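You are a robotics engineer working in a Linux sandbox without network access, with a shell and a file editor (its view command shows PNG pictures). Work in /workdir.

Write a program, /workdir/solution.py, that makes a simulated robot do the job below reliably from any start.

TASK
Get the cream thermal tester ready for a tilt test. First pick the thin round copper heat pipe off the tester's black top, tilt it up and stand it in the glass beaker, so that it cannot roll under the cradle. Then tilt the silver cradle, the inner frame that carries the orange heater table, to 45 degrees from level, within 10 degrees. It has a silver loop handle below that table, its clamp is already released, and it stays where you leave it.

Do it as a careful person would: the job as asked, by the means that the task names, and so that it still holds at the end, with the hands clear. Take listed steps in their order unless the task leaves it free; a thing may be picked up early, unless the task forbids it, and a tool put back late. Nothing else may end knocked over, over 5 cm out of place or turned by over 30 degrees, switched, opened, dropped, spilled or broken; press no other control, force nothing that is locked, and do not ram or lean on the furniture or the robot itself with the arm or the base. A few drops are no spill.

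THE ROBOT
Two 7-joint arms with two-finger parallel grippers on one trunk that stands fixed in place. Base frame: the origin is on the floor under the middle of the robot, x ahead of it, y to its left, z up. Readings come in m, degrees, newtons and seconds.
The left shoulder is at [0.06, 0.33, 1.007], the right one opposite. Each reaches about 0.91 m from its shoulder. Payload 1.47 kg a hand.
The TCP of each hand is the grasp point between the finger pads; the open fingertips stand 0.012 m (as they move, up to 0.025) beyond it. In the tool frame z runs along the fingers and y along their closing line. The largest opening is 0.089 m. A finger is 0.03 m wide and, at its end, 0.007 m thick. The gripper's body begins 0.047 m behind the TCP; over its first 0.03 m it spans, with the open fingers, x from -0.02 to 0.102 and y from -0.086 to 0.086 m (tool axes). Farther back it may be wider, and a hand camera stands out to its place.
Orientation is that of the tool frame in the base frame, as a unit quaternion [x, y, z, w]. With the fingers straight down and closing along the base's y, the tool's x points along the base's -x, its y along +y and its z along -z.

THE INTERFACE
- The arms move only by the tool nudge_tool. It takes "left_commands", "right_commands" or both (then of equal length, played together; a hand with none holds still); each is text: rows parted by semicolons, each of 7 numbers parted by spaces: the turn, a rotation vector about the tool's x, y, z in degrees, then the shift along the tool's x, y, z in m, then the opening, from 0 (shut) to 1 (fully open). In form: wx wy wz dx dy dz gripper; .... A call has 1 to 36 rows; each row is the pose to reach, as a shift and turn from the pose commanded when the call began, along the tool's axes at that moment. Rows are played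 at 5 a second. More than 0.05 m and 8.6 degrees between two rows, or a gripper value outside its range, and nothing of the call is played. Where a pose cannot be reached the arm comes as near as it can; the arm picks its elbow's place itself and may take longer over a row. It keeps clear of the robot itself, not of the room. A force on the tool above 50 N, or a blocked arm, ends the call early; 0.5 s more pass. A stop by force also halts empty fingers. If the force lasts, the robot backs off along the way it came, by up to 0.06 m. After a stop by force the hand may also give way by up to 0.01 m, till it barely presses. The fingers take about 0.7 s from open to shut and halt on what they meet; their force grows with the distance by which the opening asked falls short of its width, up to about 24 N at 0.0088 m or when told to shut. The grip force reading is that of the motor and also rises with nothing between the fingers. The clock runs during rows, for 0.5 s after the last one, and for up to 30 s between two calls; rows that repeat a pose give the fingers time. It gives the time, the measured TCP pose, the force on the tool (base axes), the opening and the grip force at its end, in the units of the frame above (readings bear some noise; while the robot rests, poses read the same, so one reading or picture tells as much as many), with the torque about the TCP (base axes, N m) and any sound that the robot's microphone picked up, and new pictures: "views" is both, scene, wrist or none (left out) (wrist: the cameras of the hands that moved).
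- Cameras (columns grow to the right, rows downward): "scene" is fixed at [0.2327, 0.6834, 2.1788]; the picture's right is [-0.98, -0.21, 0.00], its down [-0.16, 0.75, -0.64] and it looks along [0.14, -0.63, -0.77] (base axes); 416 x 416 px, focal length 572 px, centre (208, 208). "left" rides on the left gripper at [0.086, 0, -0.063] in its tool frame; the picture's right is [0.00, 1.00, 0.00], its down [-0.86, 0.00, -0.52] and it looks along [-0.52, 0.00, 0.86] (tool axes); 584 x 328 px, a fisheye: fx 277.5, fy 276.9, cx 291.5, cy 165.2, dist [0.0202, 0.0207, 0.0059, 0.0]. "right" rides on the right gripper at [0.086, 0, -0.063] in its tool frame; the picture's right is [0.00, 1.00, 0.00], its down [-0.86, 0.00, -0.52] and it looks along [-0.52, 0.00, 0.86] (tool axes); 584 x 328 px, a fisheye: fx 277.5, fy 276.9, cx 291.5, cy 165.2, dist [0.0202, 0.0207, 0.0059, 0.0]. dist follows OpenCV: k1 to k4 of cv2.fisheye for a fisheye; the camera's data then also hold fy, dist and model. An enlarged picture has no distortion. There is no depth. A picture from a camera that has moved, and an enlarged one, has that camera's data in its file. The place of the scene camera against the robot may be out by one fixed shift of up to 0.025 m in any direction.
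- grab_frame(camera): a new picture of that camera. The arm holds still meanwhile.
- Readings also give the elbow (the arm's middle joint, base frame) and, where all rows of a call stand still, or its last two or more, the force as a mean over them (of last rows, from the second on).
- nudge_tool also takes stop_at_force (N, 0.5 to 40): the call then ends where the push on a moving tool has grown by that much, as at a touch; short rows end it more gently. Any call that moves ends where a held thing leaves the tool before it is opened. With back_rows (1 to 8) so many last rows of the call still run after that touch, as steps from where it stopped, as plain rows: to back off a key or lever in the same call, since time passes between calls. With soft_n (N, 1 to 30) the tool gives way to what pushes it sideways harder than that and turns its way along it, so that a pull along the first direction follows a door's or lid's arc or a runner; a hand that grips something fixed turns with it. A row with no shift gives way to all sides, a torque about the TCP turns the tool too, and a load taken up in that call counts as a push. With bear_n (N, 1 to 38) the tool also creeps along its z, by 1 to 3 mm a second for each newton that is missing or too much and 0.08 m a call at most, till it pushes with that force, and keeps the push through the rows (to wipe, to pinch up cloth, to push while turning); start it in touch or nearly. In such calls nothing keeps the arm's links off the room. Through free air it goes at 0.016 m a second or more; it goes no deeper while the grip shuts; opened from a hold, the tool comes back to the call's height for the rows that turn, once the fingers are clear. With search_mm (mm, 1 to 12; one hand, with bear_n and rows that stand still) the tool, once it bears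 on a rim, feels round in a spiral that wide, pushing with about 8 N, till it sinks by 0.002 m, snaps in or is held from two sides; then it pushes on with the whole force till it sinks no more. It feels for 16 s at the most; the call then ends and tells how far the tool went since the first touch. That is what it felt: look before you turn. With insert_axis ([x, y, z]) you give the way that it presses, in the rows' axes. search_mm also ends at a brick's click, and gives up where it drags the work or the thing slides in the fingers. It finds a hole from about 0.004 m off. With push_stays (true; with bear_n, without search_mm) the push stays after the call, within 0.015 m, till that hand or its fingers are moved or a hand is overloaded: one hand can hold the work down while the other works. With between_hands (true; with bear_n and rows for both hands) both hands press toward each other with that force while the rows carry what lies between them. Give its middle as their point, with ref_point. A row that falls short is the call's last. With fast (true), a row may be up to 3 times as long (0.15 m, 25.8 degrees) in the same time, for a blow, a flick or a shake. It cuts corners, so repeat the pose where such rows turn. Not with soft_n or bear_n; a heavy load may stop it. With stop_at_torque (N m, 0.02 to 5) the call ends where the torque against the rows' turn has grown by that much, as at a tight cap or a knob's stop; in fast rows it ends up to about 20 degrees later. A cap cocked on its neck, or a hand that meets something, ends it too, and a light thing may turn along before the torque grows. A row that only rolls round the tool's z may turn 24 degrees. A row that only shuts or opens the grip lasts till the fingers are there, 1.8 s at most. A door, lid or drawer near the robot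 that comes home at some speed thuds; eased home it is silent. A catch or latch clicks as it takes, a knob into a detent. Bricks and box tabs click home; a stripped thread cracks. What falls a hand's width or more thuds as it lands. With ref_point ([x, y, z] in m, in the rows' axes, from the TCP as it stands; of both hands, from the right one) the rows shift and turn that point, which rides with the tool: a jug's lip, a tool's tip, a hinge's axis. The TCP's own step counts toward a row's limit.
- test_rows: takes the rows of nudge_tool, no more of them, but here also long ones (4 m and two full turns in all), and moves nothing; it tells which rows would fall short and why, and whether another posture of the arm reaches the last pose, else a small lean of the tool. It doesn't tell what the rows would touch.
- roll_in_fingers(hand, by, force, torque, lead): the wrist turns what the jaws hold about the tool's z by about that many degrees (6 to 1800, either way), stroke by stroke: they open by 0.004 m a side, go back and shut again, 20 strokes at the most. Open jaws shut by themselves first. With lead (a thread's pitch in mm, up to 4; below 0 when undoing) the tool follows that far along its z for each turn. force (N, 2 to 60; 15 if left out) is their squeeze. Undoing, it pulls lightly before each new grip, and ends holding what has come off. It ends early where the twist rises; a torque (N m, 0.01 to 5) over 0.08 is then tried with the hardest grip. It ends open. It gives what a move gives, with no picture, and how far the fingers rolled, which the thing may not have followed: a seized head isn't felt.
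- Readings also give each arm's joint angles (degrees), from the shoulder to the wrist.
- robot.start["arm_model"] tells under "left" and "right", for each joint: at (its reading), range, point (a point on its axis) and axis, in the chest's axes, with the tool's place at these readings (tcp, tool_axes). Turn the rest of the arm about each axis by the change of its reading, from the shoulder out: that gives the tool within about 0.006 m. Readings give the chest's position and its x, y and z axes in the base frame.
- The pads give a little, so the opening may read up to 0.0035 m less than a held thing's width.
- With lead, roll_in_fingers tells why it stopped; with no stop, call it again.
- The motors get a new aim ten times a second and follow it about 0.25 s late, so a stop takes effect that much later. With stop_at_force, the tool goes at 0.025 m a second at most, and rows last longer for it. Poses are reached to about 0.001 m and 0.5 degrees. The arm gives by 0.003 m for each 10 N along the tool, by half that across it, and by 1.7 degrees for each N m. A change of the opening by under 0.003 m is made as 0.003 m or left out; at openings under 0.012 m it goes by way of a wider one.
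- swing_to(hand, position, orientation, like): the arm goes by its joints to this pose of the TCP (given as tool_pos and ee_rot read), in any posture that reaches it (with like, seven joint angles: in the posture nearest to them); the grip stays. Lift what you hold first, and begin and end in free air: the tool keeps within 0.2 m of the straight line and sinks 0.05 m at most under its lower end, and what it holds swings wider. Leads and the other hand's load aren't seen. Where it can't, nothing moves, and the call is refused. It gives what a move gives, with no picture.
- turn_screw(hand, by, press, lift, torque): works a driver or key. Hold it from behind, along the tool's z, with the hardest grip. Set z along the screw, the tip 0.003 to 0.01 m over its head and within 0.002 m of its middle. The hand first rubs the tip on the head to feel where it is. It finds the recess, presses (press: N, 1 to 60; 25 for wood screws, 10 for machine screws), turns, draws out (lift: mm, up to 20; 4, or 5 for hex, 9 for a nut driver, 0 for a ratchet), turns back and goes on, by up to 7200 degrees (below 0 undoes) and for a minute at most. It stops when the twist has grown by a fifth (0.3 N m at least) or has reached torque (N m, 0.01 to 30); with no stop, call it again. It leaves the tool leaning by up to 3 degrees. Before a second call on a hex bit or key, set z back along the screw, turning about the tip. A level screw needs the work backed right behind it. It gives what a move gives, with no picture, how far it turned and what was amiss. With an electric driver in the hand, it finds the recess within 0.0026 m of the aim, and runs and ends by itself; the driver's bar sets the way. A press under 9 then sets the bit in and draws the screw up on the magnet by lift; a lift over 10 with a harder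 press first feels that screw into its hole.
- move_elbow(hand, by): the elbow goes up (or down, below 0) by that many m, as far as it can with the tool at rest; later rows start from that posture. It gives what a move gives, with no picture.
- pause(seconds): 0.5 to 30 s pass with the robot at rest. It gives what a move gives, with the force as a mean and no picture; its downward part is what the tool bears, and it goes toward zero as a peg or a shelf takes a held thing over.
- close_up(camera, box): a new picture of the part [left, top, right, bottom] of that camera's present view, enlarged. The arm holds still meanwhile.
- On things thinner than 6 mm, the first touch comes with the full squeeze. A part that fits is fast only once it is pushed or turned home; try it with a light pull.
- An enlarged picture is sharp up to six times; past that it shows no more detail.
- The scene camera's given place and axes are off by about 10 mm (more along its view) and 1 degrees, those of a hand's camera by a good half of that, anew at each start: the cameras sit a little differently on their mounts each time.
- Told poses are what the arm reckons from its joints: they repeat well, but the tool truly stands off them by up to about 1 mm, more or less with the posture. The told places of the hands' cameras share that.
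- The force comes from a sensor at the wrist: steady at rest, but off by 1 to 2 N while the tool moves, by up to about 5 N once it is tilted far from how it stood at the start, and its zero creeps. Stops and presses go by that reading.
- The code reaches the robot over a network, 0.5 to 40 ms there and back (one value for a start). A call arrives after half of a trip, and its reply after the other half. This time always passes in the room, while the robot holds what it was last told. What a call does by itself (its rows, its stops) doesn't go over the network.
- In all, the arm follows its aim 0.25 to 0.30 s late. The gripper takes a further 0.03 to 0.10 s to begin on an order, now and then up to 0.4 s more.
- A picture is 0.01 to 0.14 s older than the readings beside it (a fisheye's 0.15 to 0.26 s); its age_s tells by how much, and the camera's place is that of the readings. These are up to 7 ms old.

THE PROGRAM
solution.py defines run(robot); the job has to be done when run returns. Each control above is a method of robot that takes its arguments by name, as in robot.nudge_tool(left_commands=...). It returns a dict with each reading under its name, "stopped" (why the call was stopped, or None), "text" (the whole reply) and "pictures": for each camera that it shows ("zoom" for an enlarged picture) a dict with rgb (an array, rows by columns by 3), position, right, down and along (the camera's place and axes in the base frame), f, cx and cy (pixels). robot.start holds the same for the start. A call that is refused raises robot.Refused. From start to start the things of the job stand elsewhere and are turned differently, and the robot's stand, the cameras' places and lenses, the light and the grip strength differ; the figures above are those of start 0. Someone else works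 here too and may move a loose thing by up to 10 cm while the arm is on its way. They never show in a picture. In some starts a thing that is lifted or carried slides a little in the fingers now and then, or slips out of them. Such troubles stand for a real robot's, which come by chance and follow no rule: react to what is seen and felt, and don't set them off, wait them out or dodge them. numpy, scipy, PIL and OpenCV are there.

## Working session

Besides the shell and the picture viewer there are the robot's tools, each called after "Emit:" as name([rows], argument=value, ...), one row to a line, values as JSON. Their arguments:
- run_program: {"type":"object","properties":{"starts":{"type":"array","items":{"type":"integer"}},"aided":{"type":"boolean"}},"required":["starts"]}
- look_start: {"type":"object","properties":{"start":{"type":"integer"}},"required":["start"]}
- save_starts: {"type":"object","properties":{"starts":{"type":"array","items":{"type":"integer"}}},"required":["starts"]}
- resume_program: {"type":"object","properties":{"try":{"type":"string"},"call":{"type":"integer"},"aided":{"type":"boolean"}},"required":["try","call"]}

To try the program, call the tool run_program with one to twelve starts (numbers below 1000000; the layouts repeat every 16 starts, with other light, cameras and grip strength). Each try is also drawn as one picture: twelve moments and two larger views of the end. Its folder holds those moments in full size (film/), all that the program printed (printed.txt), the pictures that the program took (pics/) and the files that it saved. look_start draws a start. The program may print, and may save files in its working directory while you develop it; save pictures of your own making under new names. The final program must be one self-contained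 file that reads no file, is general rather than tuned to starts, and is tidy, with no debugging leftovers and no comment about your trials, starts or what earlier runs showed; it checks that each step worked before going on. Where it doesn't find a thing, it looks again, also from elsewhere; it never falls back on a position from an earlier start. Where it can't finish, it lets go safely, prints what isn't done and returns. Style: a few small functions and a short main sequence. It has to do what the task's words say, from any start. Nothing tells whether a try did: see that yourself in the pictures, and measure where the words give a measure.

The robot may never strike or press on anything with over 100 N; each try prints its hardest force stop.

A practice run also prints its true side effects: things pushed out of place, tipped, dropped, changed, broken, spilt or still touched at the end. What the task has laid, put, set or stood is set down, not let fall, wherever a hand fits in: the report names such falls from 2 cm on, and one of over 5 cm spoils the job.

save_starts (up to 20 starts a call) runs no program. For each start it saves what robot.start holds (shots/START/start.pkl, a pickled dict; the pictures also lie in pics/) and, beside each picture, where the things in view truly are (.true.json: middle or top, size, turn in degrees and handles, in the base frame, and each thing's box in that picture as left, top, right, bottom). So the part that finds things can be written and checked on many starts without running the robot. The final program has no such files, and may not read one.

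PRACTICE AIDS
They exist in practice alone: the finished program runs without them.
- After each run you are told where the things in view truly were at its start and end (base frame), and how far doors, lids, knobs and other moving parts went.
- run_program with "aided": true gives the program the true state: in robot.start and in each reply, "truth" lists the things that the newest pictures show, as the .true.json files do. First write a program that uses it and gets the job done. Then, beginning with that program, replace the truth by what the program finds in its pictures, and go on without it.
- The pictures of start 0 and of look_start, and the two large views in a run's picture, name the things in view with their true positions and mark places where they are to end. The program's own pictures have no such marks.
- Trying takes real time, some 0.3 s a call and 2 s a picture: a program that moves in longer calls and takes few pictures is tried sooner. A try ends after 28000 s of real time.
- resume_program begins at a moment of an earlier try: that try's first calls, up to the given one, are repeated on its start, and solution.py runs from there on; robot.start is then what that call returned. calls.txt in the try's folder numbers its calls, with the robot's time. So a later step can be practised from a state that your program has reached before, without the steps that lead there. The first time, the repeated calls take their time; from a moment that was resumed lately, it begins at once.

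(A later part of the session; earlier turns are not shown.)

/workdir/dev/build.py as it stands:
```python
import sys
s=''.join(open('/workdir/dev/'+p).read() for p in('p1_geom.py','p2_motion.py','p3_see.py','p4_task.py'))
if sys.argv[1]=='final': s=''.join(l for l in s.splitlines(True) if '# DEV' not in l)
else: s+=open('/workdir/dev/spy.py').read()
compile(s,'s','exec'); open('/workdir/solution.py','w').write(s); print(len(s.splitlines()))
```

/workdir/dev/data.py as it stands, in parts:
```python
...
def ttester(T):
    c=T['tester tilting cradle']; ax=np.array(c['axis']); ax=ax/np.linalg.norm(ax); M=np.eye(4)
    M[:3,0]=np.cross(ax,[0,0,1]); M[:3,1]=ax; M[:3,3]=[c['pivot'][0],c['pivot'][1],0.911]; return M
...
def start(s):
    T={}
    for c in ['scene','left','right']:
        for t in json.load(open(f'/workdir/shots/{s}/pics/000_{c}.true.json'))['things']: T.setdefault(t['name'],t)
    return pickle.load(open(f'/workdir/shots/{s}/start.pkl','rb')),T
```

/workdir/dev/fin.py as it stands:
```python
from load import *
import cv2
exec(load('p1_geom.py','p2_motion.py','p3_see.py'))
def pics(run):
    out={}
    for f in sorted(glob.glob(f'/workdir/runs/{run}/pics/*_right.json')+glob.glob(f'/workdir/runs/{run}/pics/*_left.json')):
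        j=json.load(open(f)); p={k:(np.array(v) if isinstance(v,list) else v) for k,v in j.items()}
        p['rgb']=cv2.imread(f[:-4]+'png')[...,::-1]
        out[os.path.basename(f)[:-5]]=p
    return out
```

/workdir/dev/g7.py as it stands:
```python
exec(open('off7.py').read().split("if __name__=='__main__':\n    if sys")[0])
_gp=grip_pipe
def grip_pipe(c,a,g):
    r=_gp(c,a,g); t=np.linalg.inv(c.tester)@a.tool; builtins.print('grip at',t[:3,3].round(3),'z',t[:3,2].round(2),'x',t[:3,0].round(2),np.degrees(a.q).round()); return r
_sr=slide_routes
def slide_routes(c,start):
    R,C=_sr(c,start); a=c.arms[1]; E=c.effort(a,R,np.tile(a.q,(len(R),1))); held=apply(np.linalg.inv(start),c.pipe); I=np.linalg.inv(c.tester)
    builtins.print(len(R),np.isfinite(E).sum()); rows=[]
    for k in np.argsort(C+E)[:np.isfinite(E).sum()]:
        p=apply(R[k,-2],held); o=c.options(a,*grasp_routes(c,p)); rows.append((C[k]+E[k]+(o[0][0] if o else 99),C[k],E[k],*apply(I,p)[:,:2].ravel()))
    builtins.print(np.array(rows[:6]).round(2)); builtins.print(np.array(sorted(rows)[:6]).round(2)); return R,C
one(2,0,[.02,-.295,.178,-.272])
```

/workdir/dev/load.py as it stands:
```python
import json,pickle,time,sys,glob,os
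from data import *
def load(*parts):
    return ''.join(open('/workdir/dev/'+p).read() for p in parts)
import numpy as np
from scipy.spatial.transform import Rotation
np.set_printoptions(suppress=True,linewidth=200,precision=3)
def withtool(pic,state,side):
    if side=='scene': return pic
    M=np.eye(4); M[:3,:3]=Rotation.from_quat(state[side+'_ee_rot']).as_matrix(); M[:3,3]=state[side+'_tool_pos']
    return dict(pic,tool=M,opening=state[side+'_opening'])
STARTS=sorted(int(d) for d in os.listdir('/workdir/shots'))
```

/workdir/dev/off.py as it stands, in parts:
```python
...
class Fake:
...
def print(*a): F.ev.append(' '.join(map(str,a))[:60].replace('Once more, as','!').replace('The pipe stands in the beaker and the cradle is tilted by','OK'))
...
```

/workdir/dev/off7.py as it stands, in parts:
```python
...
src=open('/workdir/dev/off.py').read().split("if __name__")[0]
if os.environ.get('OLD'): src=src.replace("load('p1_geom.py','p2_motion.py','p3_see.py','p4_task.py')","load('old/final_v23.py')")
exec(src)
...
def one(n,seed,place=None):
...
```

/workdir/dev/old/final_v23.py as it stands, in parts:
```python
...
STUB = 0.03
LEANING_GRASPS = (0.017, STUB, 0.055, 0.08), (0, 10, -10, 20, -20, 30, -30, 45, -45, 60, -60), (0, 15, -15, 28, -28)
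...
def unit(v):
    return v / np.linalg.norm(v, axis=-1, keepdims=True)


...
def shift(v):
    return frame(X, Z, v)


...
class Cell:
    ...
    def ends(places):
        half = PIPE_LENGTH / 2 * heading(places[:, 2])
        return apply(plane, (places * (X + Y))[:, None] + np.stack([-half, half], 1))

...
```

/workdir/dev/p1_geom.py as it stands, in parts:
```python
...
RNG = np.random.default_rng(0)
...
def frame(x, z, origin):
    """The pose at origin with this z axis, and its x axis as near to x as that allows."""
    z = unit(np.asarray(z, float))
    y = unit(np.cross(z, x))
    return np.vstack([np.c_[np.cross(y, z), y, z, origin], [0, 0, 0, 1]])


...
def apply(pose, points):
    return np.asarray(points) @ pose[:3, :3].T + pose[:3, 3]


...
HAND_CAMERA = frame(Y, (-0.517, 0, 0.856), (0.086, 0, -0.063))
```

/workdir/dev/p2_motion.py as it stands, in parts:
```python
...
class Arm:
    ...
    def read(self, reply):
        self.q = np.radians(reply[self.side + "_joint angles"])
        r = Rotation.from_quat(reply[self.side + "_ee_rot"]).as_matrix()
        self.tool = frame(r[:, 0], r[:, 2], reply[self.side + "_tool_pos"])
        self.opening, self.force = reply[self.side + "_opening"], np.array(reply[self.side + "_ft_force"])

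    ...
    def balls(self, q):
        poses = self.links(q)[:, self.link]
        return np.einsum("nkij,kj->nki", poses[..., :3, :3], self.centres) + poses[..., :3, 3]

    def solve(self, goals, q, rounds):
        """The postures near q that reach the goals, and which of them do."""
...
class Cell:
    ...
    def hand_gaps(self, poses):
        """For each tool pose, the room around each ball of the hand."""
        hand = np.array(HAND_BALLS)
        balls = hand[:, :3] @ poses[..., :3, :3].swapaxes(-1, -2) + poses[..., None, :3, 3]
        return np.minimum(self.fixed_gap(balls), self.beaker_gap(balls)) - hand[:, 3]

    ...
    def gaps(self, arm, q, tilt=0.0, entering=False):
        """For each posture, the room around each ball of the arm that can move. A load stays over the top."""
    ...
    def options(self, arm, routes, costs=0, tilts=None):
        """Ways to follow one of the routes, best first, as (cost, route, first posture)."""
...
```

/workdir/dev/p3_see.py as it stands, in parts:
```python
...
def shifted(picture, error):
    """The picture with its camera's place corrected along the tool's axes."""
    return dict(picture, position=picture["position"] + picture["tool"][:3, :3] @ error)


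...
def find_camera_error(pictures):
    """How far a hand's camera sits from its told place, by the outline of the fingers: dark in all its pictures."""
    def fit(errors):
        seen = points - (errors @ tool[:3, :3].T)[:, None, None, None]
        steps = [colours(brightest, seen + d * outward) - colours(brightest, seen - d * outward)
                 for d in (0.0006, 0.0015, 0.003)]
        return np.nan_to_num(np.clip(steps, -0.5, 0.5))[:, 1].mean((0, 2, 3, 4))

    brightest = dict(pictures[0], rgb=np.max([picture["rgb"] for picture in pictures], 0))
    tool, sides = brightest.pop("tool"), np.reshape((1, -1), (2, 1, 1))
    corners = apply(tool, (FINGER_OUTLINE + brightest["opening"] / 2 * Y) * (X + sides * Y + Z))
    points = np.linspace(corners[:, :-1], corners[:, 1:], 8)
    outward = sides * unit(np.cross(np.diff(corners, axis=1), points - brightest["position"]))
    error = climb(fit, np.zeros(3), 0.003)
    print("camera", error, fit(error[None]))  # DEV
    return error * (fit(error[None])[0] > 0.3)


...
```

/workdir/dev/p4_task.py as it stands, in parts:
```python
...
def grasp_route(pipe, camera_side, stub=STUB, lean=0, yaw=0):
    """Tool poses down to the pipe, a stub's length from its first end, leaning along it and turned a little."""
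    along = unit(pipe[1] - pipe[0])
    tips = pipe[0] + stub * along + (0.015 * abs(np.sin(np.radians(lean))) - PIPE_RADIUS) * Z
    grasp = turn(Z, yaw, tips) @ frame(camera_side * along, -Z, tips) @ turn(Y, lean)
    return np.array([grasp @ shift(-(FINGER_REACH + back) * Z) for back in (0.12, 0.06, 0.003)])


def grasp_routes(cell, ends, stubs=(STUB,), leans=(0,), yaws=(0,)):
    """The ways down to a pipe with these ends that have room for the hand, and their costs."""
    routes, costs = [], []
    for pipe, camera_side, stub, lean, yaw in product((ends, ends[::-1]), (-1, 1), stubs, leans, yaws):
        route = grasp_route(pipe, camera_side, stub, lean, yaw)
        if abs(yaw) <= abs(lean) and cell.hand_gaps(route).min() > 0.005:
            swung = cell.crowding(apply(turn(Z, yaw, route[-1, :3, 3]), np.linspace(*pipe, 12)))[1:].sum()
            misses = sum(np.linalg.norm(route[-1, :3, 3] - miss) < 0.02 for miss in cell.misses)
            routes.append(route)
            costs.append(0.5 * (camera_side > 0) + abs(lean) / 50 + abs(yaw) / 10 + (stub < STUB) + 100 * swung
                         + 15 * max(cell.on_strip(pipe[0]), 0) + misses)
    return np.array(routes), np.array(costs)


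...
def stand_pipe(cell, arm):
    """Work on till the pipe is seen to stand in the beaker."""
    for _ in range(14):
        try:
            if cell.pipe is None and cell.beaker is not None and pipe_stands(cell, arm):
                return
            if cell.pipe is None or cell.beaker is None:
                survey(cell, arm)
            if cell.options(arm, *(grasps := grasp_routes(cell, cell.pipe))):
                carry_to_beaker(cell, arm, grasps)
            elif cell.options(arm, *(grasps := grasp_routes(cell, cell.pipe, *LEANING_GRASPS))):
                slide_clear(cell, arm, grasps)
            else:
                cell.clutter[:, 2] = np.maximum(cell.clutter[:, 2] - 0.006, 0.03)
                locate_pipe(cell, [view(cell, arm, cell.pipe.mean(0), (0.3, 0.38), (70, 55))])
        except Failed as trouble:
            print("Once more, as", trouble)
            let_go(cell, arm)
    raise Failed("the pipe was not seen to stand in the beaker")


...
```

```bash
cd /workdir/dev; export OMP_NUM_THREADS=1; sed -i 's/climb(fit, np.zeros(3), 0.003)/climb(fit, np.zeros(3), (0.003, 0.003, 0.003))/' p3_see.py; cat > g8.py <<'E'
from fin import *
import builtins
for run in sorted(glob.glob('/workdir/runs/02[4678]_*')):
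    P=pics(os.path.basename(run)); N=[n for n in P if n[:3]!='000' and n.endswith('right')]
    if len(N)<3: continue
    S=[P[n] for n in N[:3]]
    for p in S: p['tool']=frame(p['right'],p['along'],p['position'])@np.linalg.inv(HAND_CAMERA); p['opening']=0.0355
    out=[]; print=lambda *a: out.append(a[2][0])
    t0=time.time(); e=find_camera_error(S); t=time.time()-t0; e2=find_camera_error([shifted(p,e) for p in S]); builtins.print(run[-3:],(1000*e).round(1),(1000*e2).round(1),np.round(out,2),end=' | ')
builtins.print(t)
E
python3 g8.py; python3 build.py dev
```

```text
camera [ 0.    -0.002  0.   ] [0.468]
camera [0. 0. 0.] [0.468]
116 [ 0.  -2.3  0. ] [0. 0. 0.] [] | camera [-0.004  0.003  0.006] [0.492]
camera [0. 0. 0.] [0.492]
152 [-3.8  3.   6. ] [0. 0. 0.] [] | camera [ 0.003  0.002 -0.002] [0.454]
camera [-0.002  0.     0.002] [0.462]
t90 [ 3.   1.5 -1.5] [-1.5  0.   1.5] [] | camera [-0.001 -0.007  0.002] [0.484]
camera [0. 0. 0.] [0.484]
t91 [-0.8 -6.8  1.5] [0. 0. 0.] [] | camera [-0.006 -0.005  0.003] [0.476]
camera [0. 0. 0.] [0.476]
t92 [-6.  -5.2  3. ] [0. 0. 0.] [] | camera [-0.005 -0.004  0.003] [0.473]
camera [0. 0. 0.] [0.473]
t93 [-5.2 -3.8  3. ] [0. 0. 0.] [] | camera [ 0.004 -0.002 -0.001] [0.467]
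camera [0. 0. 0.] [0.467]
t94 [ 3.8 -1.5 -0.8] [0. 0. 0.] [] | camera [-0.008 -0.009  0.007] [0.489]
camera [0. 0. 0.] [0.489]
t95 [-7.5 -9.   6.8] [0. 0. 0.] [] | camera [ 0.001  0.    -0.002] [0.463]
camera [0. 0. 0.] [0.463]
t96 [ 0.8  0.  -2.3] [0. 0. 0.] [] | camera [-0.006 -0.006  0.012] [0.488]
camera [0. 0. 0.] [0.488]
t97 [-6. -6. 12.] [0. 0. 0.] [] | camera [0.002 0.007 0.002] [0.471]
camera [0. 0. 0.] [0.471]
t98 [2.3 6.8 2.3] [0. 0. 0.] [] | camera [ 0.005 -0.005 -0.002] [0.486]
camera [0. 0. 0.] [0.486]
t99 [ 5.2 -4.5 -2.3] [0. 0. 0.] [] | camera [-0.002 -0.002 -0.005] [0.455]
camera [0. 0. 0.] [0.455]
117 [-2.3 -2.3 -5.2] [0. 0. 0.] [] | camera [ 0.004  0.002 -0.002] [0.489]
camera [0. 0. 0.] [0.489]
118 [ 3.8  1.5 -1.5] [0. 0. 0.] [] | camera [ 0.004  0.    -0.005] [0.442]
camera [0. 0. 0.] [0.442]
119 [ 3.8  0.  -4.5] [0. 0. 0.] [] | camera [-0.002 -0.001  0.005] [0.469]
camera [-0.001  0.     0.001] [0.471]
121 [-2.3 -0.8  4.5] [-0.8  0.   0.8] [] | camera [-0.008  0.005  0.011] [0.491]
camera [0. 0. 0.] [0.491]
123 [-8.2  4.5 11.2] [0. 0. 0.] [] | camera [-0.004  0.005  0.008] [0.49]
camera [0. 0. 0.] [0.49]
124 [-3.8  5.2  8.2] [0. 0. 0.] [] | camera [ 0.003  0.004 -0.006] [0.464]
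camera [-0.001  0.     0.002] [0.469]
125 [ 3.   3.8 -6. ] [-0.8  0.   1.5] [] | camera [-0.005  0.002  0.007] [0.494]
camera [0. 0. 0.] [0.494]
127 [-4.5  1.5  7.5] [0. 0. 0.] [] | camera [-0.002 -0.006  0.004] [0.487]
camera [0. 0. 0.] [0.487]
129 [-1.5 -6.   3.8] [0. 0. 0.] [] | camera [-0.004 -0.002  0.005] [0.472]
camera [-0.002  0.     0.002] [0.482]
132 [-3.8 -1.5  4.5] [-1.5  0.   2.3] [] | camera [ 0.005 -0.002 -0.012] [0.449]
camera [0. 0. 0.] [0.449]
162 [  4.5  -2.3 -12. ] [0. 0. 0.] [] | camera [-0.006  0.01  -0.002] [0.486]
camera [0. 0. 0.] [0.486]
168 [-6.   9.8 -2.3] [0. 0. 0.] [] | 0.02153491973876953
1002
```

Emit:
run_program(starts=[168,162,129,125])

```text
start 168: the program ran to its end; ended at 238 s after 147 calls; force stops 0; side effects: none; picture: runs/032_start168/film.png
truly, at the start (base frame, m): round heat pipe middle [0.373, -0.564, 0.914], turned -36.0 degrees; glass beaker middle [0.093, -0.643, 0.959], turned -3.0 degrees; tester tilting cradle middle [0.522, -0.351, 1.227], turned to -0.0 degrees (shut 0.0, open 90.0); tester cold plate ram middle [0.516, -0.358, 1.346], slid to 0.0 (shut 0.0, open 0.093)
truly, at the end (base frame, m): round heat pipe middle [0.11, -0.638, 0.985], turned -149.0 degrees; glass beaker middle [0.094, -0.643, 0.959], turned -4.0 degrees; tester tilting cradle middle [0.496, -0.325, 1.247], turned to 45.5 degrees (shut 0.0, open 90.0); tester cold plate ram middle [0.55, -0.392, 1.329], slid to 0.0004 (shut 0.0, open 0.093); tester tilt clamp middle [0.661, -0.233, 1.335], turned to 90.0 degrees (shut 0.0, open 90.0); thermal tester stop button middle [0.417, -0.233, 0.913], slid to -0.0 (shut 0.0, open 0.004)
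truly, parts that move: tester tilting cradle turns from 0 (shut) to 90 (open) degrees: -0 at the start, -0 to 45.5 on the way, 45.5 at the end; tester cold plate ram slides from 0 (shut) to 93 (open) mm: 0 at the start, 0 to 0.4 on the way, 0.4 at the end; thermal tester emergency stop slides from 0 (shut) to 8 (open) mm: 0 at the start, 0 to 0 on the way, 0 at the end; alcohol spray bottle trigger turns from 0 (shut) to 20 (open) degrees: -0 at the start, -0 to -0 on the way, -0 at the end; thermal tester stop button slides from 0 (shut) to 4 (open) mm: -0 at the start, -0 to -0 on the way, -0 at the end; thermal tester start button slides from 0 (shut) to 4 (open) mm: -0 at the start, -0 to -0 on the way, -0 at the end; tester tilt clamp turns from 0 (shut) to 90 (open) degrees: 90 at the start, 90 to 90 on the way, 90 at the end
Once more, as the pipe left the fingers
Once more, as the pipe left the fingers
The pipe stands in the beaker and the cradle is tilted by 46 degrees.

start 162: the program ran to its end; ended at 181 s after 105 calls; force stops 0; side effects: none; picture: runs/032_start162/film.png
truly, at the start (base frame, m): round heat pipe middle [0.46, -0.63, 0.914], turned 142.0 degrees; glass beaker middle [0.381, -0.502, 0.957], turned 178.0 degrees; tester tilting cradle middle [0.592, -0.351, 1.227], turned to -0.0 degrees (shut 0.0, open 90.0); tester cold plate ram middle [0.586, -0.358, 1.346], slid to 0.0 (shut 0.0, open 0.093)
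truly, at the end (base frame, m): round heat pipe middle [0.393, -0.496, 0.984], turned -152.0 degrees; glass beaker middle [0.381, -0.502, 0.957], turned 178.0 degrees; tester tilting cradle middle [0.568, -0.327, 1.244], turned to 41.8 degrees (shut 0.0, open 90.0); tester cold plate ram middle [0.618, -0.39, 1.332], slid to 0.0004 (shut 0.0, open 0.093); tester tilt clamp middle [0.732, -0.233, 1.335], turned to 90.0 degrees (shut 0.0, open 90.0); thermal tester stop button middle [0.488, -0.233, 0.913], slid to -0.0 (shut 0.0, open 0.004)
truly, parts that move: tester tilting cradle turns from 0 (shut) to 90 (open) degrees: -0 at the start, -0 to 41.8 on the way, 41.8 at the end; tester cold plate ram slides from 0 (shut) to 93 (open) mm: 0 at the start, 0 to 0.4 on the way, 0.4 at the end; alcohol spray bottle trigger turns from 0 (shut) to 20 (open) degrees: -0 at the start, -0 to -0 on the way, -0 at the end; thermal tester emergency stop slides from 0 (shut) to 8 (open) mm: 0 at the start, 0 to 0 on the way, 0 at the end; thermal tester stop button slides from 0 (shut) to 4 (open) mm: -0 at the start, -0 to -0 on the way, -0 at the end; tester keyboard drawer slides from 0 (shut) to 270 (open) mm: 0 at the start, 0 to 0 on the way, 0 at the end; thermal tester start button slides from 0 (shut) to 4 (open) mm: -0 at the start, -0 to -0 on the way, -0 at the end; tester tilt clamp turns from 0 (shut) to 90 (open) degrees: 90 at the start, 90 to 90 on the way, 90 at the end
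The pipe stands in the beaker and the cradle is tilted by 45 degrees.

start 129: the program ran to its end; ended at 126 s after 69 calls; force stops 0; side effects: none; picture: runs/032_start129/film.png
truly, at the start (base frame, m): round heat pipe middle [0.627, -0.288, 0.914], turned -98.0 degrees; glass beaker middle [0.494, -0.329, 0.959], turned -103.0 degrees; tester tilting cradle middle [0.667, 0.171, 1.227], turned to -0.0 degrees (shut 0.0, open 90.0); thermal tester emergency stop middle [0.51, -0.245, 0.934], slid to 0.0 (shut 0.0, open 0.008); thermal tester start button middle [0.51, 0.3, 0.913], slid to -0.0 (shut 0.0, open 0.004); thermal tester stop button middle [0.51, 0.18, 0.913], slid to -0.0 (shut 0.0, open 0.004); tester cold plate ram middle [0.668, 0.161, 1.346], slid to 0.0 (shut 0.0, open 0.093); lid middle [0.715, -0.305, 1.016], turned -145.0 degrees
truly, at the end (base frame, m): round heat pipe middle [0.502, -0.344, 0.987], turned -63.0 degrees; glass beaker middle [0.495, -0.33, 0.959], turned -103.0 degrees; tester tilting cradle middle [0.632, 0.171, 1.246], turned to 43.9 degrees (shut 0.0, open 90.0); tester cold plate ram middle [0.714, 0.161, 1.33], slid to 0.0004 (shut 0.0, open 0.093); tester tilt clamp middle [0.683, 0.352, 1.335], turned to 90.0 degrees (shut 0.0, open 90.0); thermal tester stop button middle [0.51, 0.18, 0.913], slid to -0.0 (shut 0.0, open 0.004)
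truly, parts that move: tester tilting cradle turns from 0 (shut) to 90 (open) degrees: -0 at the start, -0 to 43.9 on the way, 43.9 at the end; thermal tester emergency stop slides from 0 (shut) to 8 (open) mm: 0 at the start, 0 to 0 on the way, 0 at the end; thermal tester start button slides from 0 (shut) to 4 (open) mm: -0 at the start, -0 to -0 on the way, -0 at the end; thermal tester stop button slides from 0 (shut) to 4 (open) mm: -0 at the start, -0 to -0 on the way, -0 at the end; tester cold plate ram slides from 0 (shut) to 93 (open) mm: 0 at the start, 0 to 0.4 on the way, 0.4 at the end; alcohol spray bottle trigger turns from 0 (shut) to 20 (open) degrees: -0 at the start, -0 to -0 on the way, -0 at the end; tester computer flap turns from 0 (shut) to 100 (open) degrees: 0 at the start, 0 to 0 on the way, 0 at the end; tester tilt clamp turns from 0 (shut) to 90 (open) degrees: 90 at the start, 90 to 90 on the way, 90 at the end
The pipe stands in the beaker and the cradle is tilted by 46 degrees.

start 125: the program ran to its end; ended at 112 s after 66 calls; force stops 0; side effects: none; picture: runs/032_start125/film.png
truly, at the start (base frame, m): round heat pipe middle [0.441, -0.037, 0.916], turned -24.0 degrees; glass beaker middle [0.409, -0.262, 0.959], turned 171.0 degrees; tester tilting cradle middle [0.567, 0.221, 1.227], turned to -0.0 degrees (shut 0.0, open 90.0); tester cold plate ram middle [0.568, 0.211, 1.346], slid to 0.0 (shut 0.0, open 0.093); thermal tester emergency stop middle [0.41, -0.195, 0.934], slid to 0.0 (shut 0.0, open 0.008); lid middle [0.615, -0.255, 1.016], turned -145.0 degrees; alcohol spray bottle trigger middle [0.677, -0.217, 1.115], turned to -0.0 degrees (shut 0.0, open 20.0); grease tub middle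 [0.615, -0.255, 0.966], turned -145.0 degrees; alcohol spray bottle middle [0.665, -0.185, 1.035], turned 110.0 degrees; insulating block middle [0.495, -0.6, 0.925], turned -82.0 degrees
truly, at the end (base frame, m): round heat pipe middle [0.401, -0.247, 0.986], turned -71.0 degrees; glass beaker middle [0.409, -0.261, 0.959], turned 171.0 degrees; tester tilting cradle middle [0.531, 0.221, 1.247], turned to 45.9 degrees (shut 0.0, open 90.0); tester cold plate ram middle [0.616, 0.211, 1.329], slid to 0.0004 (shut 0.0, open 0.093); tester tilt clamp middle [0.583, 0.402, 1.335], turned to 90.0 degrees (shut 0.0, open 90.0); thermal tester stop button middle [0.41, 0.23, 0.913], slid to -0.0 (shut 0.0, open 0.004)
truly, parts that move: tester tilting cradle turns from 0 (shut) to 90 (open) degrees: -0 at the start, -0 to 45.9 on the way, 45.9 at the end; tester cold plate ram slides from 0 (shut) to 93 (open) mm: 0 at the start, 0 to 0.4 on the way, 0.4 at the end; thermal tester emergency stop slides from 0 (shut) to 8 (open) mm: 0 at the start, 0 to 0 on the way, 0 at the end; alcohol spray bottle trigger turns from 0 (shut) to 20 (open) degrees: -0 at the start, -0 to -0 on the way, -0 at the end; thermal tester stop button slides from 0 (shut) to 4 (open) mm: -0 at the start, -0 to -0 on the way, -0 at the end; thermal tester start button slides from 0 (shut) to 4 (open) mm: -0 at the start, -0 to -0 on the way, -0 at the end; tester tilt clamp turns from 0 (shut) to 90 (open) degrees: 90 at the start, 90 to 90 on the way, 90 at the end
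Once more, as the pipe lies elsewhere now
The pipe stands in the beaker and the cradle is tilted by 46 degrees.
```

```bash
cd /workdir/runs; for s in 168 162 125; do echo == $s; grep -v -E "^  (swing|pic)|^tilt|^clutter|^tester|^beaker|^stands" 032_start$s/trace.txt | cut -c1-130; done; grep -B6 "Once more, as the pipe left" 032_start168/trace.txt | cut -c1-150
```

```text
== 168
camera [-0.0067  0.009  -0.0023] [0.4867]
 [ 0.3046 -0.7113  0.045   1.161 ]
 [-0.1095 -0.8623  0.045   1.161 ]] [(array([ 0.0926, -0.645 ,  1.006 ]), np.float64(0.4177544863715622)), (array([ 0.1402, -0.716
pipe [ 0.3642 -0.5664  0.915 ] [0.7492 0.8117 0.84  ]
pipe [ 0.3698 -0.5664  0.915 ] [0.8442]
pipe [ 0.3691 -0.5635  0.915 ] [0.8337]
  stop 29 grip_pipe nudge_tool stopped in row 15 (right hand): the force on the tool changed by as much as was asked; the commande
grip 0.0074 -0.0041000000000001036 [-0.3  0.5  4.2] -0.1088109053865309
  stop 32 carry_to_beaker nudge_tool stopped in row 8 (right hand): the held thing left the tool; the commanded pose is now the me
Once more, as the pipe left the fingers
  REFUSED 49 survey swing_to it found no way there; nothing moved
camera [ 0.0008  0.0008 -0.0015] [0.4856]
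 [ 0.3044 -0.6771  0.045   1.161 ]] [(array([ 0.0955, -0.6414,  1.006 ]), np.float64(0.4335695645490333)), (array([ 0.1432, -0.718
pipe [ 0.3774 -0.5616  0.915 ] [0.7854 0.8245 0.7269]
pipe [ 0.3743 -0.5636  0.915 ] [0.675]
pipe [ 0.372  -0.5664  0.915 ] [0.6585]
  stop 67 grip_pipe nudge_tool stopped in row 16 (right hand): the force on the tool changed by as much as was asked; the commande
grip 0.0074 -0.0040000000000000036 [-0.2  0.4  4.1] 0.10822307159744322
  stop 70 carry_to_beaker nudge_tool stopped in row 6 (right hand): the held thing left the tool; the commanded pose is now the me
Once more, as the pipe left the fingers
camera [0.0008 0.     0.    ] [0.4823]
pipe [ 0.3566 -0.5656  0.915 ] [0.8077 0.8366 0.8305]
pipe [ 0.366  -0.5641  0.915 ] [0.846]
pipe [ 0.3649 -0.5619  0.915 ] [0.8391]
  stop 108 grip_pipe nudge_tool stopped in row 14 (right hand): the force on the tool changed by as much as was asked; the command
grip 0.0074 -0.0040000000000000036 [-0.4  0.9  5. ] -0.1079895882441434
  stop 120 lower_into_beaker nudge_tool stopped in row 18 (right hand): the force on the tool changed by as much as was asked; the
bottom 0.0026863230253411086
The pipe stands in the beaker and the cradle is tilted by 46 degrees.
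== 162
camera [ 0.006  -0.0023 -0.015 ] [0.4407]
 [ 0.4    -0.6846  0.045   1.161 ]] [(array([ 0.3796, -0.4941,  1.006 ]), np.float64(0.42719174016922323)), (array([ 0.2774, -0.63
pipe [ 0.4568 -0.6244  0.915 ] [0.8384 0.4639 0.8199]
pipe [ 0.465  -0.6307  0.915 ] [0.8293]
pipe [ 0.4623 -0.6295  0.915 ] [0.8064]
pipe [ 0.4665 -0.6294  0.915 ] [0.7177]
  stop 27 grip_pipe nudge_tool stopped in row 15 (right hand): the force on the tool changed by as much as was asked; the commande
grip 0.0093 -0.0022487113059642683 [ 0.1 -0.1  6.6] -29.73279343058987
slide 233 10.69201757612419
  stop 31 slide_clear nudge_tool stopped in row 5 (right hand): the force on the tool changed by as much as was asked; the command
pipe [ 0.4849 -0.6286  0.915 ] [0.7115]
pipe [ 0.4916 -0.6268  0.915 ] [0.7436]
pipe [ 0.4932 -0.6274  0.915 ] [0.7934]
  stop 40 grip_pipe nudge_tool stopped in row 16 (right hand): the force on the tool changed by as much as was asked; the commande
grip 0.0081 -0.003341695531890454 [1.3 0.1 4.3] -19.86517446157671
slide 257 5.58422301368816
  stop 44 slide_clear nudge_tool stopped in row 8 (right hand): the force on the tool changed by as much as was asked; the command
pipe [ 0.5151 -0.6437  0.915 ] [0.6457]
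pipe [ 0.5168 -0.6451  0.915 ] [0.7463]
pipe [ 0.5196 -0.6398  0.915 ] [0.8021]
  stop 54 grip_pipe nudge_tool stopped in row 17 (right hand): the force on the tool changed by as much as was asked; the commande
grip 0.0081 -0.003679339749345867 [0.5 0.6 3.8] -9.998727869020106
slide 354 6.156436849502349
  stop 58 slide_clear nudge_tool stopped in row 7 (right hand): the force on the tool changed by as much as was asked; the command
pipe [ 0.5437 -0.6549  0.915 ] [0.625]
pipe [ 0.5446 -0.6561  0.915 ] [0.7496]
pipe [ 0.5513 -0.6536  0.915 ] [0.703]
  stop 67 grip_pipe nudge_tool stopped in row 16 (right hand): the force on the tool changed by as much as was asked; the commande
grip 0.0075 -0.0038000000000000256 [-0.4  0.   2.7] 0.0
  stop 80 lower_into_beaker nudge_tool stopped in row 18 (right hand): the force on the tool changed by as much as was asked; the 
bottom 0.0015548128491948976
The pipe stands in the beaker and the cradle is tilted by 45 degrees.
== 125
camera [ 0.0038  0.0038 -0.0067] [0.4823]
 [ 0.6722 -0.1574  0.045   1.161 ]] [(array([ 0.4106, -0.2635,  1.006 ]), np.float64(0.5898152542601547)), (array([ 0.5519, -0.216
pipe [ 0.4443 -0.0417  0.915 ] [0.6111 0.7202 0.7027]
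pipe [ 0.4416 -0.0399  0.915 ] [0.6748]
pipe [0.4449 0.0187 0.915 ] [0.4795]
pipe [0.4673 0.0072 0.915 ] [0.7277]
Once more, as the pipe lies elsewhere now
pipe [0.4718 0.0098 0.915 ] [0.8175]
pipe [0.4718 0.0087 0.915 ] [0.8437]
  stop 31 grip_pipe nudge_tool stopped in row 15 (right hand): the force on the tool changed by as much as was asked; the commande
grip 0.0076 -0.0022000000000000908 [0.  0.2 3.8] 0.020867892789025275
  stop 43 lower_into_beaker nudge_tool stopped in row 18 (right hand): the force on the tool changed by as much as was asked; the 
bottom 0.0020811083053560164
The pipe stands in the beaker and the cradle is tilted by 46 degrees.
pipe [ 0.3698 -0.5664  0.915 ] [0.8442]
  pic 27 8 correction 41.6
pipe [ 0.3691 -0.5635  0.915 ] [0.8337]
  stop 29 grip_pipe nudge_tool stopped in row 15 (right hand): the force on the tool changed by as much as was asked; the commanded
grip 0.0074 -0.0041000000000001036 [-0.3  0.5  4.2] -0.1088109053865309
  stop 32 carry_to_beaker nudge_tool stopped in row 8 (right hand): the held thing left the tool; the commanded pose is now the measured 
Once more, as the pipe left the fingers
--
pipe [ 0.3743 -0.5636  0.915 ] [0.675]
  pic 65 17 correction 95.6
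pipe [ 0.372  -0.5664  0.915 ] [0.6585]
  stop 67 grip_pipe nudge_tool stopped in row 16 (right hand): the force on the tool changed by as much as was asked; the commanded
grip 0.0074 -0.0040000000000000036 [-0.2  0.4  4.1] 0.10822307159744322
  stop 70 carry_to_beaker nudge_tool stopped in row 6 (right hand): the held thing left the tool; the commanded pose is now the measured 
Once more, as the pipe left the fingers
```

```bash
cd /workdir/dev; export OMP_NUM_THREADS=1; sed -i 's/^one(2,0.*/for n in (2,1): F=Fake(n); one(n,0,apply(np.linalg.inv(F.tester),F.pipe)[:,:2].ravel())/; s/rows.append((C\[k\]/rows.append((len(rows),C[k]/; s/sorted(rows)/sorted(rows,key=lambda r:r[1])/' g7.py; time python3 g7.py; python3 off.py 0 | cut -c1-150
```

```text
grip at [ 0.108 -0.276  0.027] z [-0.32 -0.13 -0.94] x [ 0.87  0.35 -0.34] [-12.  28. -29.  86.   7.  88. -19.]
303 26
[[  0.   107.44   0.12   8.32   0.2   -0.25   0.05  -0.31]
 [  1.   107.63   0.12   8.51   0.2   -0.24   0.05  -0.3 ]
 [  2.   107.71   0.27   8.44   0.21  -0.26   0.05  -0.28]
 [  3.   107.73   0.27   8.46   0.2   -0.25   0.04  -0.27]
 [  4.   107.89   0.27   8.62   0.2   -0.25   0.04  -0.27]
 [  5.   107.91   0.27   8.64   0.21  -0.27   0.05  -0.29]]
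[[ 7.   18.5   0.27  8.88  0.19 -0.24  0.03 -0.26]
 [ 8.   18.59  0.27  9.16  0.19 -0.24  0.03 -0.26]
 [10.   18.82  0.27  9.39  0.18 -0.24  0.02 -0.26]
 [13.   19.34  0.63  9.6   0.17 -0.24  0.01 -0.26]
 [20.   22.52  3.53 11.4   0.14 -0.24  0.01 -0.34]
 [19.   23.44  4.08 10.61  0.14 -0.24 -0.   -0.3 ]]
grip at [ 0.064 -0.258  0.023] z [ 0. -0. -1.] x [0.99 0.12 0.  ] [ 35.   5. -70. 120.   6.  58.  -0.]
2 0 [0.178, -0.27, 0.02, -0.29] 31 slide 0.03 carry OK 0  15
grip at [-0.054 -0.511  0.027] z [ 0.07  0.5  -0.87] x [-0.12 -0.86 -0.5 ] [-15.  20.   2.  99.  32.  67.  71.]
292 83
[[ 0.    6.14  0.4   3.72 -0.03 -0.47 -0.06 -0.63]
 [ 1.    6.14  0.4   3.74 -0.06 -0.47 -0.08 -0.62]
 [ 2.    6.31  0.6   3.71 -0.07 -0.51 -0.09 -0.67]
 [ 3.    6.3   0.55  3.76 -0.1  -0.47 -0.08 -0.62]
 [ 4.    6.34  0.6   3.72 -0.03 -0.52 -0.06 -0.68]
 [ 5.    6.33  0.55  3.77 -0.07 -0.47 -0.05 -0.63]]
[[ 1.    6.14  0.4   3.74 -0.06 -0.47 -0.08 -0.62]
 [ 0.    6.14  0.4   3.72 -0.03 -0.47 -0.06 -0.63]
 [ 3.    6.3   0.55  3.76 -0.1  -0.47 -0.08 -0.62]
 [ 2.    6.31  0.6   3.71 -0.07 -0.51 -0.09 -0.67]
 [ 5.    6.33  0.55  3.77 -0.07 -0.47 -0.05 -0.63]
 [ 4.    6.34  0.6   3.72 -0.03 -0.52 -0.06 -0.68]]
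grip at [-0.052 -0.598  0.023] z [ 0. -0. -1.] x [-0.14 -0.99  0.  ] [-9. 21. -2. 95.  1. 64. 86.]
1 0 [-0.034, -0.369, -0.056, -0.527] 17 slide 0.10 carry OK 0  16
0 [-0.02 -0.26 -0.13 -0.39] 27 carry OK 46 10
1 [-0.03 -0.37 -0.06 -0.53] 25 slide 0.10 carry OK 46 13
2 [ 0.18 -0.27  0.02 -0.29] 42 slide 0.03 carry OK 46 15
3 [-0.06 -0.22 -0.15 -0.35] 28 carry OK 46 10
4 [-0.2  -0.07 -0.1  -0.19] 31 slide 0.06 carry OK 46 14
5 [-0.19 -0.48 -0.03 -0.5 ] 29 carry OK 46 11
6 [-0.14 -0.27 -0.02 -0.38] 28 carry OK 46 10
7 [-0.19 -0.21 -0.14 -0.06] 27 carry OK 46 11
8 [-0.04 -0.26  0.12 -0.23] 37 carry OK 46 9
9 [-0.13 -0.14 -0.18 -0.3 ] 38 carry OK 46 9
10 [ 0.   -0.26 -0.15 -0.2 ] 28 slide 0.10 carry OK 46 14
11 [-0.16 -0.21 -0.15 -0.05] 36 slide 0.05 carry OK 46 14
12 [-0.08 -0.45 -0.22 -0.54] 30 carry OK 46 10
13 [-0.2  -0.21 -0.06 -0.28] 29 carry OK 46 9
14 [-0.08 -0.21 -0.22 -0.27] 32 carry OK 46 10
15 [-0.19 -0.04 -0.11 -0.18] 36 slide 0.10 carry OK 46 14
real	0m31.909s
user	0m30.493s
sys	0m0.392s
```

```bash
cd /workdir/dev; export OMP_NUM_THREADS=1; cat > g9.py <<'E'
exec(open('off7.py').read().split("if __name__=='__main__':\n    if sys")[0])
def slide_clear(c,a,g):
    I=np.linalg.inv(c.tester); seen=set(); n=0
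    for cost,route,q in c.options(a,*g):
        t=I@route[-1]; key=tuple(t[:3,2:].round(3).ravel())
        if key in seen: continue
        seen.add(key); n+=1
        if n<4 or t[0,2]>0.1 and n<70: builtins.print('%.1f'%cost,t[:2,3].round(3),'z',t[:2,2].round(2),'x',t[:2,0].round(2),np.degrees(q).round(),'%.3f'%c.hand_gaps(route).min(),'%.3f'%c.gaps(a,q).min())
    raise SystemExit
F=Fake(2); one(2,0,apply(np.linalg.inv(F.tester),F.pipe)[:,:2].ravel())
E
python3 g9.py | head -20; python3 - <<'E'
from load import *
import re
exec(load('p1_geom.py'))
for f in sorted(glob.glob('/workdir/runs/0[123][1-9]*/trace.txt')):
    s=int(f.split('start')[1].split('/')[0])
    if f.split('/')[3]<'019': continue
    try: _,T=start(s%16)
    except Exception: continue
    I=np.linalg.inv(ttester(T)); t=open(f).read()
    for m in re.findall(r'clutter \[(\[.*?\])\] \[',t,re.S)[:1]:
        C=np.array([r.split() for r in re.findall(r'\[(.*?)\]',m)],float); L=apply(I,np.c_[C[:,:2],0*C[:,0]])[:,:2]
        print(s%16,(1000*L[np.linalg.norm(L-[0.1,-0.39],axis=1).argmin()]).round(),end='; ')
E
```

```text
7.9 [ 0.108 -0.276] z [-0.32 -0.13] x [0.87 0.35] [-21.  41. -27.  46.  11. 115. -19.] 0.015 0.024
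11.3 [ 0.062 -0.281] z [-0.46 -0.19] x [0.8  0.32] [-25.  47. -20.  37.   6. 127. -17.] 0.007 0.016
11.3 [ 0.045 -0.287] z [0.17 0.02] x [0.98 0.12] [  1. -22. -32. 123. -14.  66.  13.] 0.006 0.020
11.8 [ 0.148 -0.27 ] z [ 0.5  -0.07] x [ 0.86 -0.12] [  8. -20. -36. 130. -36.  43.  46.] 0.009 0.021
0 [  92. -374.]; 1 [  98. -366.]; 2 [  88. -371.]; 3 [  91. -384.]; 4 [ 104. -376.]; 6 [  84. -383.]; 7 [  94. -374.]; 8 [  97. -383.]; 9 [  79. -366.]; 10 [  85. -380.]; 12 [  90. -371.]; 13 [  85. -374.]; 1 [  94. -373.]; 3 [  83. -371.]; 8 [  83. -369.]; 10 [  90. -379.]; 11 [  76. -371.]; 15 [  91. -366.]; 1 [  90. -359.]; 2 [ 101. -364.]; 3 [  89. -372.]; 4 [  87. -383.]; 13 [ 100. -367.]; 1 [  78. -369.]; 2 [  95. -361.]; 8 [  96. -398.]; 
```

```bash
cd /workdir/dev; export OMP_NUM_THREADS=1; cat > g9.py <<'E'
exec(open('off7.py').read().split("if __name__=='__main__':\n    if sys")[0])
def slide_clear(c,a,g):
    I=np.linalg.inv(c.tester); builtins.print(len(g[0]))
    for side in (-1,1):
      for lean in (10,20,30,45,60):
        route=grasp_route(c.pipe[::-1],side,0.017,-lean*side*-1); 
        if (I@route[-1])[0,2]<0: route=grasp_route(c.pipe[::-1],side,0.017,-lean*side)
        t=I@route[-1]; o=c.options(a,[route]); hg=c.hand_gaps(route)
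        q,good=a.solve(np.tile(route[0],(100,1,1)),RNG.uniform(a.low,a.high,(100,7)),40); G=c.gaps(a,q[good]) if good.any() else np.zeros((1,1)); k=G.min(1).argmax()
        builtins.print(side,lean,t[:2,3].round(3),'hand %.3f'%hg.min(),np.unravel_index(hg.argmin(),hg.shape)[1],'ik',good.sum(),'gap %.3f'%G[k].min(),G[k].argmin(),'cost %.1f'%o[0][0] if o else None,np.degrees(o[0][2]).round() if o else '')
    raise SystemExit
F=Fake(2); one(2,0,apply(np.linalg.inv(F.tester),F.pipe)[:,:2].ravel())
E
python3 g9.py | head -20
```

```text
160
-1 10 [ 0.032 -0.288] hand 0.003 13 ik 29 gap 0.031 21 None 
-1 20 [ 0.027 -0.289] hand -0.010 6 ik 34 gap 0.032 16 None 
-1 30 [ 0.023 -0.289] hand -0.022 6 ik 35 gap 0.022 16 None 
-1 45 [ 0.017 -0.29 ] hand -0.039 4 ik 16 gap 0.004 16 None 
-1 60 [ 0.012 -0.291] hand -0.051 4 ik 0 gap 0.000 0 None 
1 10 [ 0.032 -0.288] hand 0.004 7 ik 31 gap 0.031 20 None 
1 20 [ 0.027 -0.289] hand -0.010 7 ik 49 gap 0.032 17 None 
1 30 [ 0.023 -0.289] hand -0.022 7 ik 49 gap 0.022 17 None 
1 45 [ 0.017 -0.29 ] hand -0.039 5 ik 13 gap 0.004 17 None 
1 60 [ 0.012 -0.291] hand -0.051 5 ik 0 gap 0.000 0 None 
```

```bash
cd /workdir/dev; export OMP_NUM_THREADS=1; cat > g9.py <<'E'
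exec(open('off7.py').read().split("if __name__=='__main__':\n    if sys")[0])
def slide_clear(c,a,g):
    I=np.linalg.inv(c.tester)
    for pipe in (c.pipe,c.pipe[::-1]):
     for side in (-1,1):
      for lean in (0,10,-10):
        route=grasp_route(pipe,side,0.03,lean); 
        t=I@route[-1]; o=c.options(a,[route]); hg=c.hand_gaps(route)
        q,good=a.solve(np.tile(route[0],(100,1,1)),RNG.uniform(a.low,a.high,(100,7)),40); G=c.gaps(a,q[good]) if good.any() else np.zeros((1,1)); k=G.min(1).argmax()
        q2,good2=a.solve(np.tile(route[-1],(100,1,1)),RNG.uniform(a.low,a.high,(100,7)),40); G2=c.gaps(a,q2[good2]) if good2.any() else np.zeros((1,1)); k2=G2.min(1).argmax()
        builtins.print(side,lean,t[:2,3].round(3),'hand %.3f'%hg.min(),np.unravel_index(hg.argmin(),hg.shape)[1],'ik',good.sum(),'gap %.3f'%G[k].min(),G[k].argmin(),'low %.3f'%G2[k2].min(),G2[k2].argmin(),apply(I,a.balls(q2[good2][k2])[0][a.link>1][G2[k2].argmin()]).round(2),'cost %.1f'%o[0][0] if o else None,np.degrees(o[0][2]).round() if o else '')
    builtins.print(a.link[a.link>1]); raise SystemExit
F=Fake(2); one(2,0,apply(np.linalg.inv(F.tester),F.pipe)[:,:2].ravel())
E
python3 g9.py | head -20; grep -E "swing.*grip_pipe" ../runs/032_start162/trace.txt | cut -c1-110
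```

```text
-1 0 [ 0.149 -0.274] hand 0.011 0 ik 35 gap 0.026 20 low -0.016 12 [ 0.06 -0.33  0.27] None 
-1 10 [ 0.144 -0.275] hand 0.001 4 ik 37 gap 0.001 20 low 0.004 12 [ 0.13 -0.18  0.28] None 
-1 -10 [ 0.153 -0.273] hand 0.013 0 ik 37 gap 0.055 31 low -0.002 12 [ 0.16 -0.37  0.28] None 
1 0 [ 0.149 -0.274] hand 0.011 0 ik 18 gap 0.026 21 low -0.014 12 [ 0.06 -0.33  0.27] None 
1 10 [ 0.153 -0.273] hand 0.013 0 ik 21 gap 0.037 29 low -0.002 11 [ 0.11 -0.38  0.3 ] None 
1 -10 [ 0.144 -0.275] hand 0.001 5 ik 23 gap 0.001 21 low 0.012 15 [ 0.11 -0.28  0.24] None 
-1 0 [ 0.049 -0.286] hand -0.003 5 ik 20 gap -0.003 21 low -0.003 21 [ 0.06 -0.33  0.09] None 
-1 10 [ 0.054 -0.286] hand -0.011 5 ik 14 gap -0.010 21 low -0.009 21 [ 0.07 -0.33  0.09] None 
-1 -10 [ 0.045 -0.287] hand -0.003 13 ik 27 gap 0.020 21 low -0.003 29 [-0.06 -0.3   0.09] None 
1 0 [ 0.049 -0.286] hand -0.003 4 ik 33 gap -0.003 20 low -0.003 20 [ 0.06 -0.33  0.09] None 
1 10 [ 0.045 -0.287] hand 0.006 4 ik 36 gap 0.020 20 low 0.006 20 [ 0.04 -0.34  0.09] cost 10.6 [ -4. -21. -28. 124. -12.  66.  11.]
1 -10 [ 0.054 -0.286] hand -0.011 4 ik 36 gap -0.010 20 low -0.009 20 [ 0.07 -0.33  0.09] None 
[2 2 2 2 3 3 3 3 4 4 4 4 4 5 5 5 6 6 6 6 6 6 6 6 6 6 6 6 6 6 6 6]
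  swing 17 grip_pipe right [ 0.31  -0.619  1.267] [-12. -34. -22. 103. -16.  83. -50.] off 0.1 dt 2.8
  swing 18 grip_pipe right [ 0.279 -0.642  1.319] [-31. -21. -11.  84. -14.  97. -44.] off 0.9 dt 1.1
  swing 19 grip_pipe right [ 0.253 -0.667  1.338] [-51.  -7.  -1.  64. -13. 110. -39.] off 0.7 dt 1.2
  swing 20 grip_pipe right [ 0.473 -0.673  1.24 ] [-47.  24.   9.  40.   1. 111. -57.] off 3.6 dt 2.2
  swing 21 grip_pipe right [ 0.492 -0.646  1.13 ] [-44.  34.  21.  43. -14. 118. -35.] off 1.8 dt 1.2
  swing 22 grip_pipe right [ 0.496 -0.612  1.044] [-42.  43.  33.  45. -28. 125. -13.] off 3.2 dt 1.2
  swing 35 grip_pipe right [ 0.534 -0.636  1.052] [-39.  47.  28.  35. -26. 120. -17.] off 3.5 dt 2.5
  swing 48 grip_pipe right [ 0.567 -0.692  1.021] [-33.  49.   4.  34. -13. 106. -23.] off 1.1 dt 2.7
  swing 49 grip_pipe right [ 0.565 -0.651  1.056] [-27.  41.  -8.  43.   1. 106. -26.] off 0.9 dt 1.2
  swing 62 grip_pipe right [ 0.593 -0.661  1.056] [-29.  35.  -6.  53.   3.  92. -26.] off 1.1 dt 2.1
```

```bash
cd /workdir/dev; export OMP_NUM_THREADS=1; (python3 off7.py p 2 "[.142,-.352,.241,-.227]" > o1.txt; python3 off7.py 10 22 2 >> o1.txt) & python3 off7.py 10 26 8 > o2.txt; wait; cut -c1-170 o1.txt; grep -E "Not|!|slide.*slide" o2.txt | cut -c1-170
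```

```text
2 0 [0.142, -0.352, 0.241, -0.227] 20 slide 0.03 carry OK 0  8
2 1 [0.142, -0.352, 0.241, -0.227] 21 slide 0.06 carry OK 0  8
2 2 [0.142, -0.352, 0.241, -0.227] 22 slide 0.03 carry OK 0  8
2 10 [0.26, -0.287, 0.102, -0.26] 26 slide 0.04 carry OK 0  8
2 11 [0.22, -0.236, 0.061, -0.252] 21 slide 0.06 carry OK 0  8
2 12 [0.22, -0.21, 0.067, -0.256] 25 carry OK 0  4
2 13 [0.23, -0.307, 0.071, -0.321] 34 slide 0.08 carry OK 0  17
2 14 [0.244, -0.211, 0.084, -0.213] 20 carry OK 0  4
2 15 [0.255, -0.223, 0.095, -0.227] 19 carry OK 0  4
2 16 [0.137, -0.308, -0.021, -0.337] 28 slide 0.14 carry OK 0  7
2 17 [0.118, -0.267, -0.033, -0.32] 32 slide 0.03 carry OK 0  15
2 18 [0.171, -0.218, 0.012, -0.24] 27 slide 0.08 carry OK 0  9
2 19 [0.118, -0.275, -0.028, -0.339] 30 slide 0.10 carry OK 0  8
2 20 [0.134, -0.324, -0.024, -0.304] 28 slide 0.06 carry OK 0  11
2 21 [0.241, -0.243, 0.082, -0.227] 27 slide 0.03 carry OK 0  8
```

```bash
cd /workdir/dev; export OMP_NUM_THREADS=1; cp p4_task.py old/p4_v24.py; python3 - <<'E'
def sub(f,a,b):
    s=open(f).read(); assert s.count(a)==1,(f,a,s.count(a)); open(f,'w').write(s.replace(a,b))
sub('p4_task.py','''def grasp_routes(cell, ends, stubs=(STUB,), leans=(0,), yaws=(0,)):''','''def grasp_routes(cell, ends, stubs=(STUB,), leans=(0,), yaws=(0,), aside=0):''')
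sub('p4_task.py','''        route = grasp_route(pipe, camera_side, stub, lean, yaw)
''','''        route = shift(aside * unit(np.cross(Z, ends[1] - ends[0]))) @ grasp_route(pipe, camera_side, stub, lean, yaw)
''')
sub('p4_task.py','''            elif cell.options(arm, *(grasps := grasp_routes(cell, cell.pipe, *LEANING_GRASPS))):''','''            elif any(cell.options(arm, *(grasps := grasp_routes(cell, cell.pipe, *LEANING_GRASPS, aside)))
                     for aside in (0, 0.01, -0.01)):''')
sub('p4_task.py','for _ in range(14):','for _ in range(18):')
E
cp old/final_v23.py /tmp/x.py; (timeout 560 python3 off7.py 30 55 11 7 > o1.txt &  timeout 560 python3 off7.py 30 45 4 15 9 > o2.txt; wait); wc -l o1.txt o2.txt; grep -h -E "Not|!|slide.*slide" o1.txt o2.txt | cut -c1-170
```

```text
  50 o1.txt
  45 o2.txt
  95 total
11 31 [-0.102, -0.194, -0.109, -0.034] 28 slide 0.06 slide 0.06 carry OK 0  11
11 50 [-0.114, -0.161, -0.112, -0.001] 29 slide 0.07 slide 0.06 carry OK 0  11
```

```bash
cd /workdir/dev; export OMP_NUM_THREADS=1; (python3 off7.py p 11 "[-0.099,-0.173,-0.105,-0.014]" > o1.txt &  python3 off7.py p 11 "[-0.108,-0.15,-0.106,0.01]" > o2.txt; wait); cat o1.txt o2.txt | cut -c1-170; cat > g10.py <<'E'
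exec(open('off7.py').read().split("if __name__=='__main__':\n    if sys")[0])
_gr=grasp_routes
def grasp_routes(c,e,*a):
    r=_gr(c,e,*a)
    if a: builtins.print('aside',a[-1],len(r[0]),len(c.options(c.arms[1],*r)))
    return r
_gp=grip_pipe
def grip_pipe(c,a,g): raise SystemExit
one(11,0,[-0.108,-0.15,-0.106,0.01])
E
python3 g10.py | head -4;  grep -n "base plate" -r /workdir/dev/old/final_v23.py
```

```text
11 0 [-0.099, -0.173, -0.105, -0.014] 30 Not done: standing the pipe in the beaker and tilting the cr 47
11 1 [-0.099, -0.173, -0.105, -0.014] 29 Not done: standing the pipe in the beaker and tilting the cr 47
11 2 [-0.099, -0.173, -0.105, -0.014] 28 Not done: standing the pipe in the beaker and tilting the cr 47
11 0 [-0.108, -0.15, -0.106, 0.01] 29 slide 0.07 carry OK 0  9
11 1 [-0.108, -0.15, -0.106, 0.01] 25 slide 0.07 carry OK 0  8
11 2 [-0.108, -0.15, -0.106, 0.01] 23 slide 0.07 carry OK 0  8
aside 0 0 0
aside 0.01 18 308
23:FITTINGS = [((-0.085, -0.2, 0), (0.13, 0.2, 0.016)),               # base plate
```

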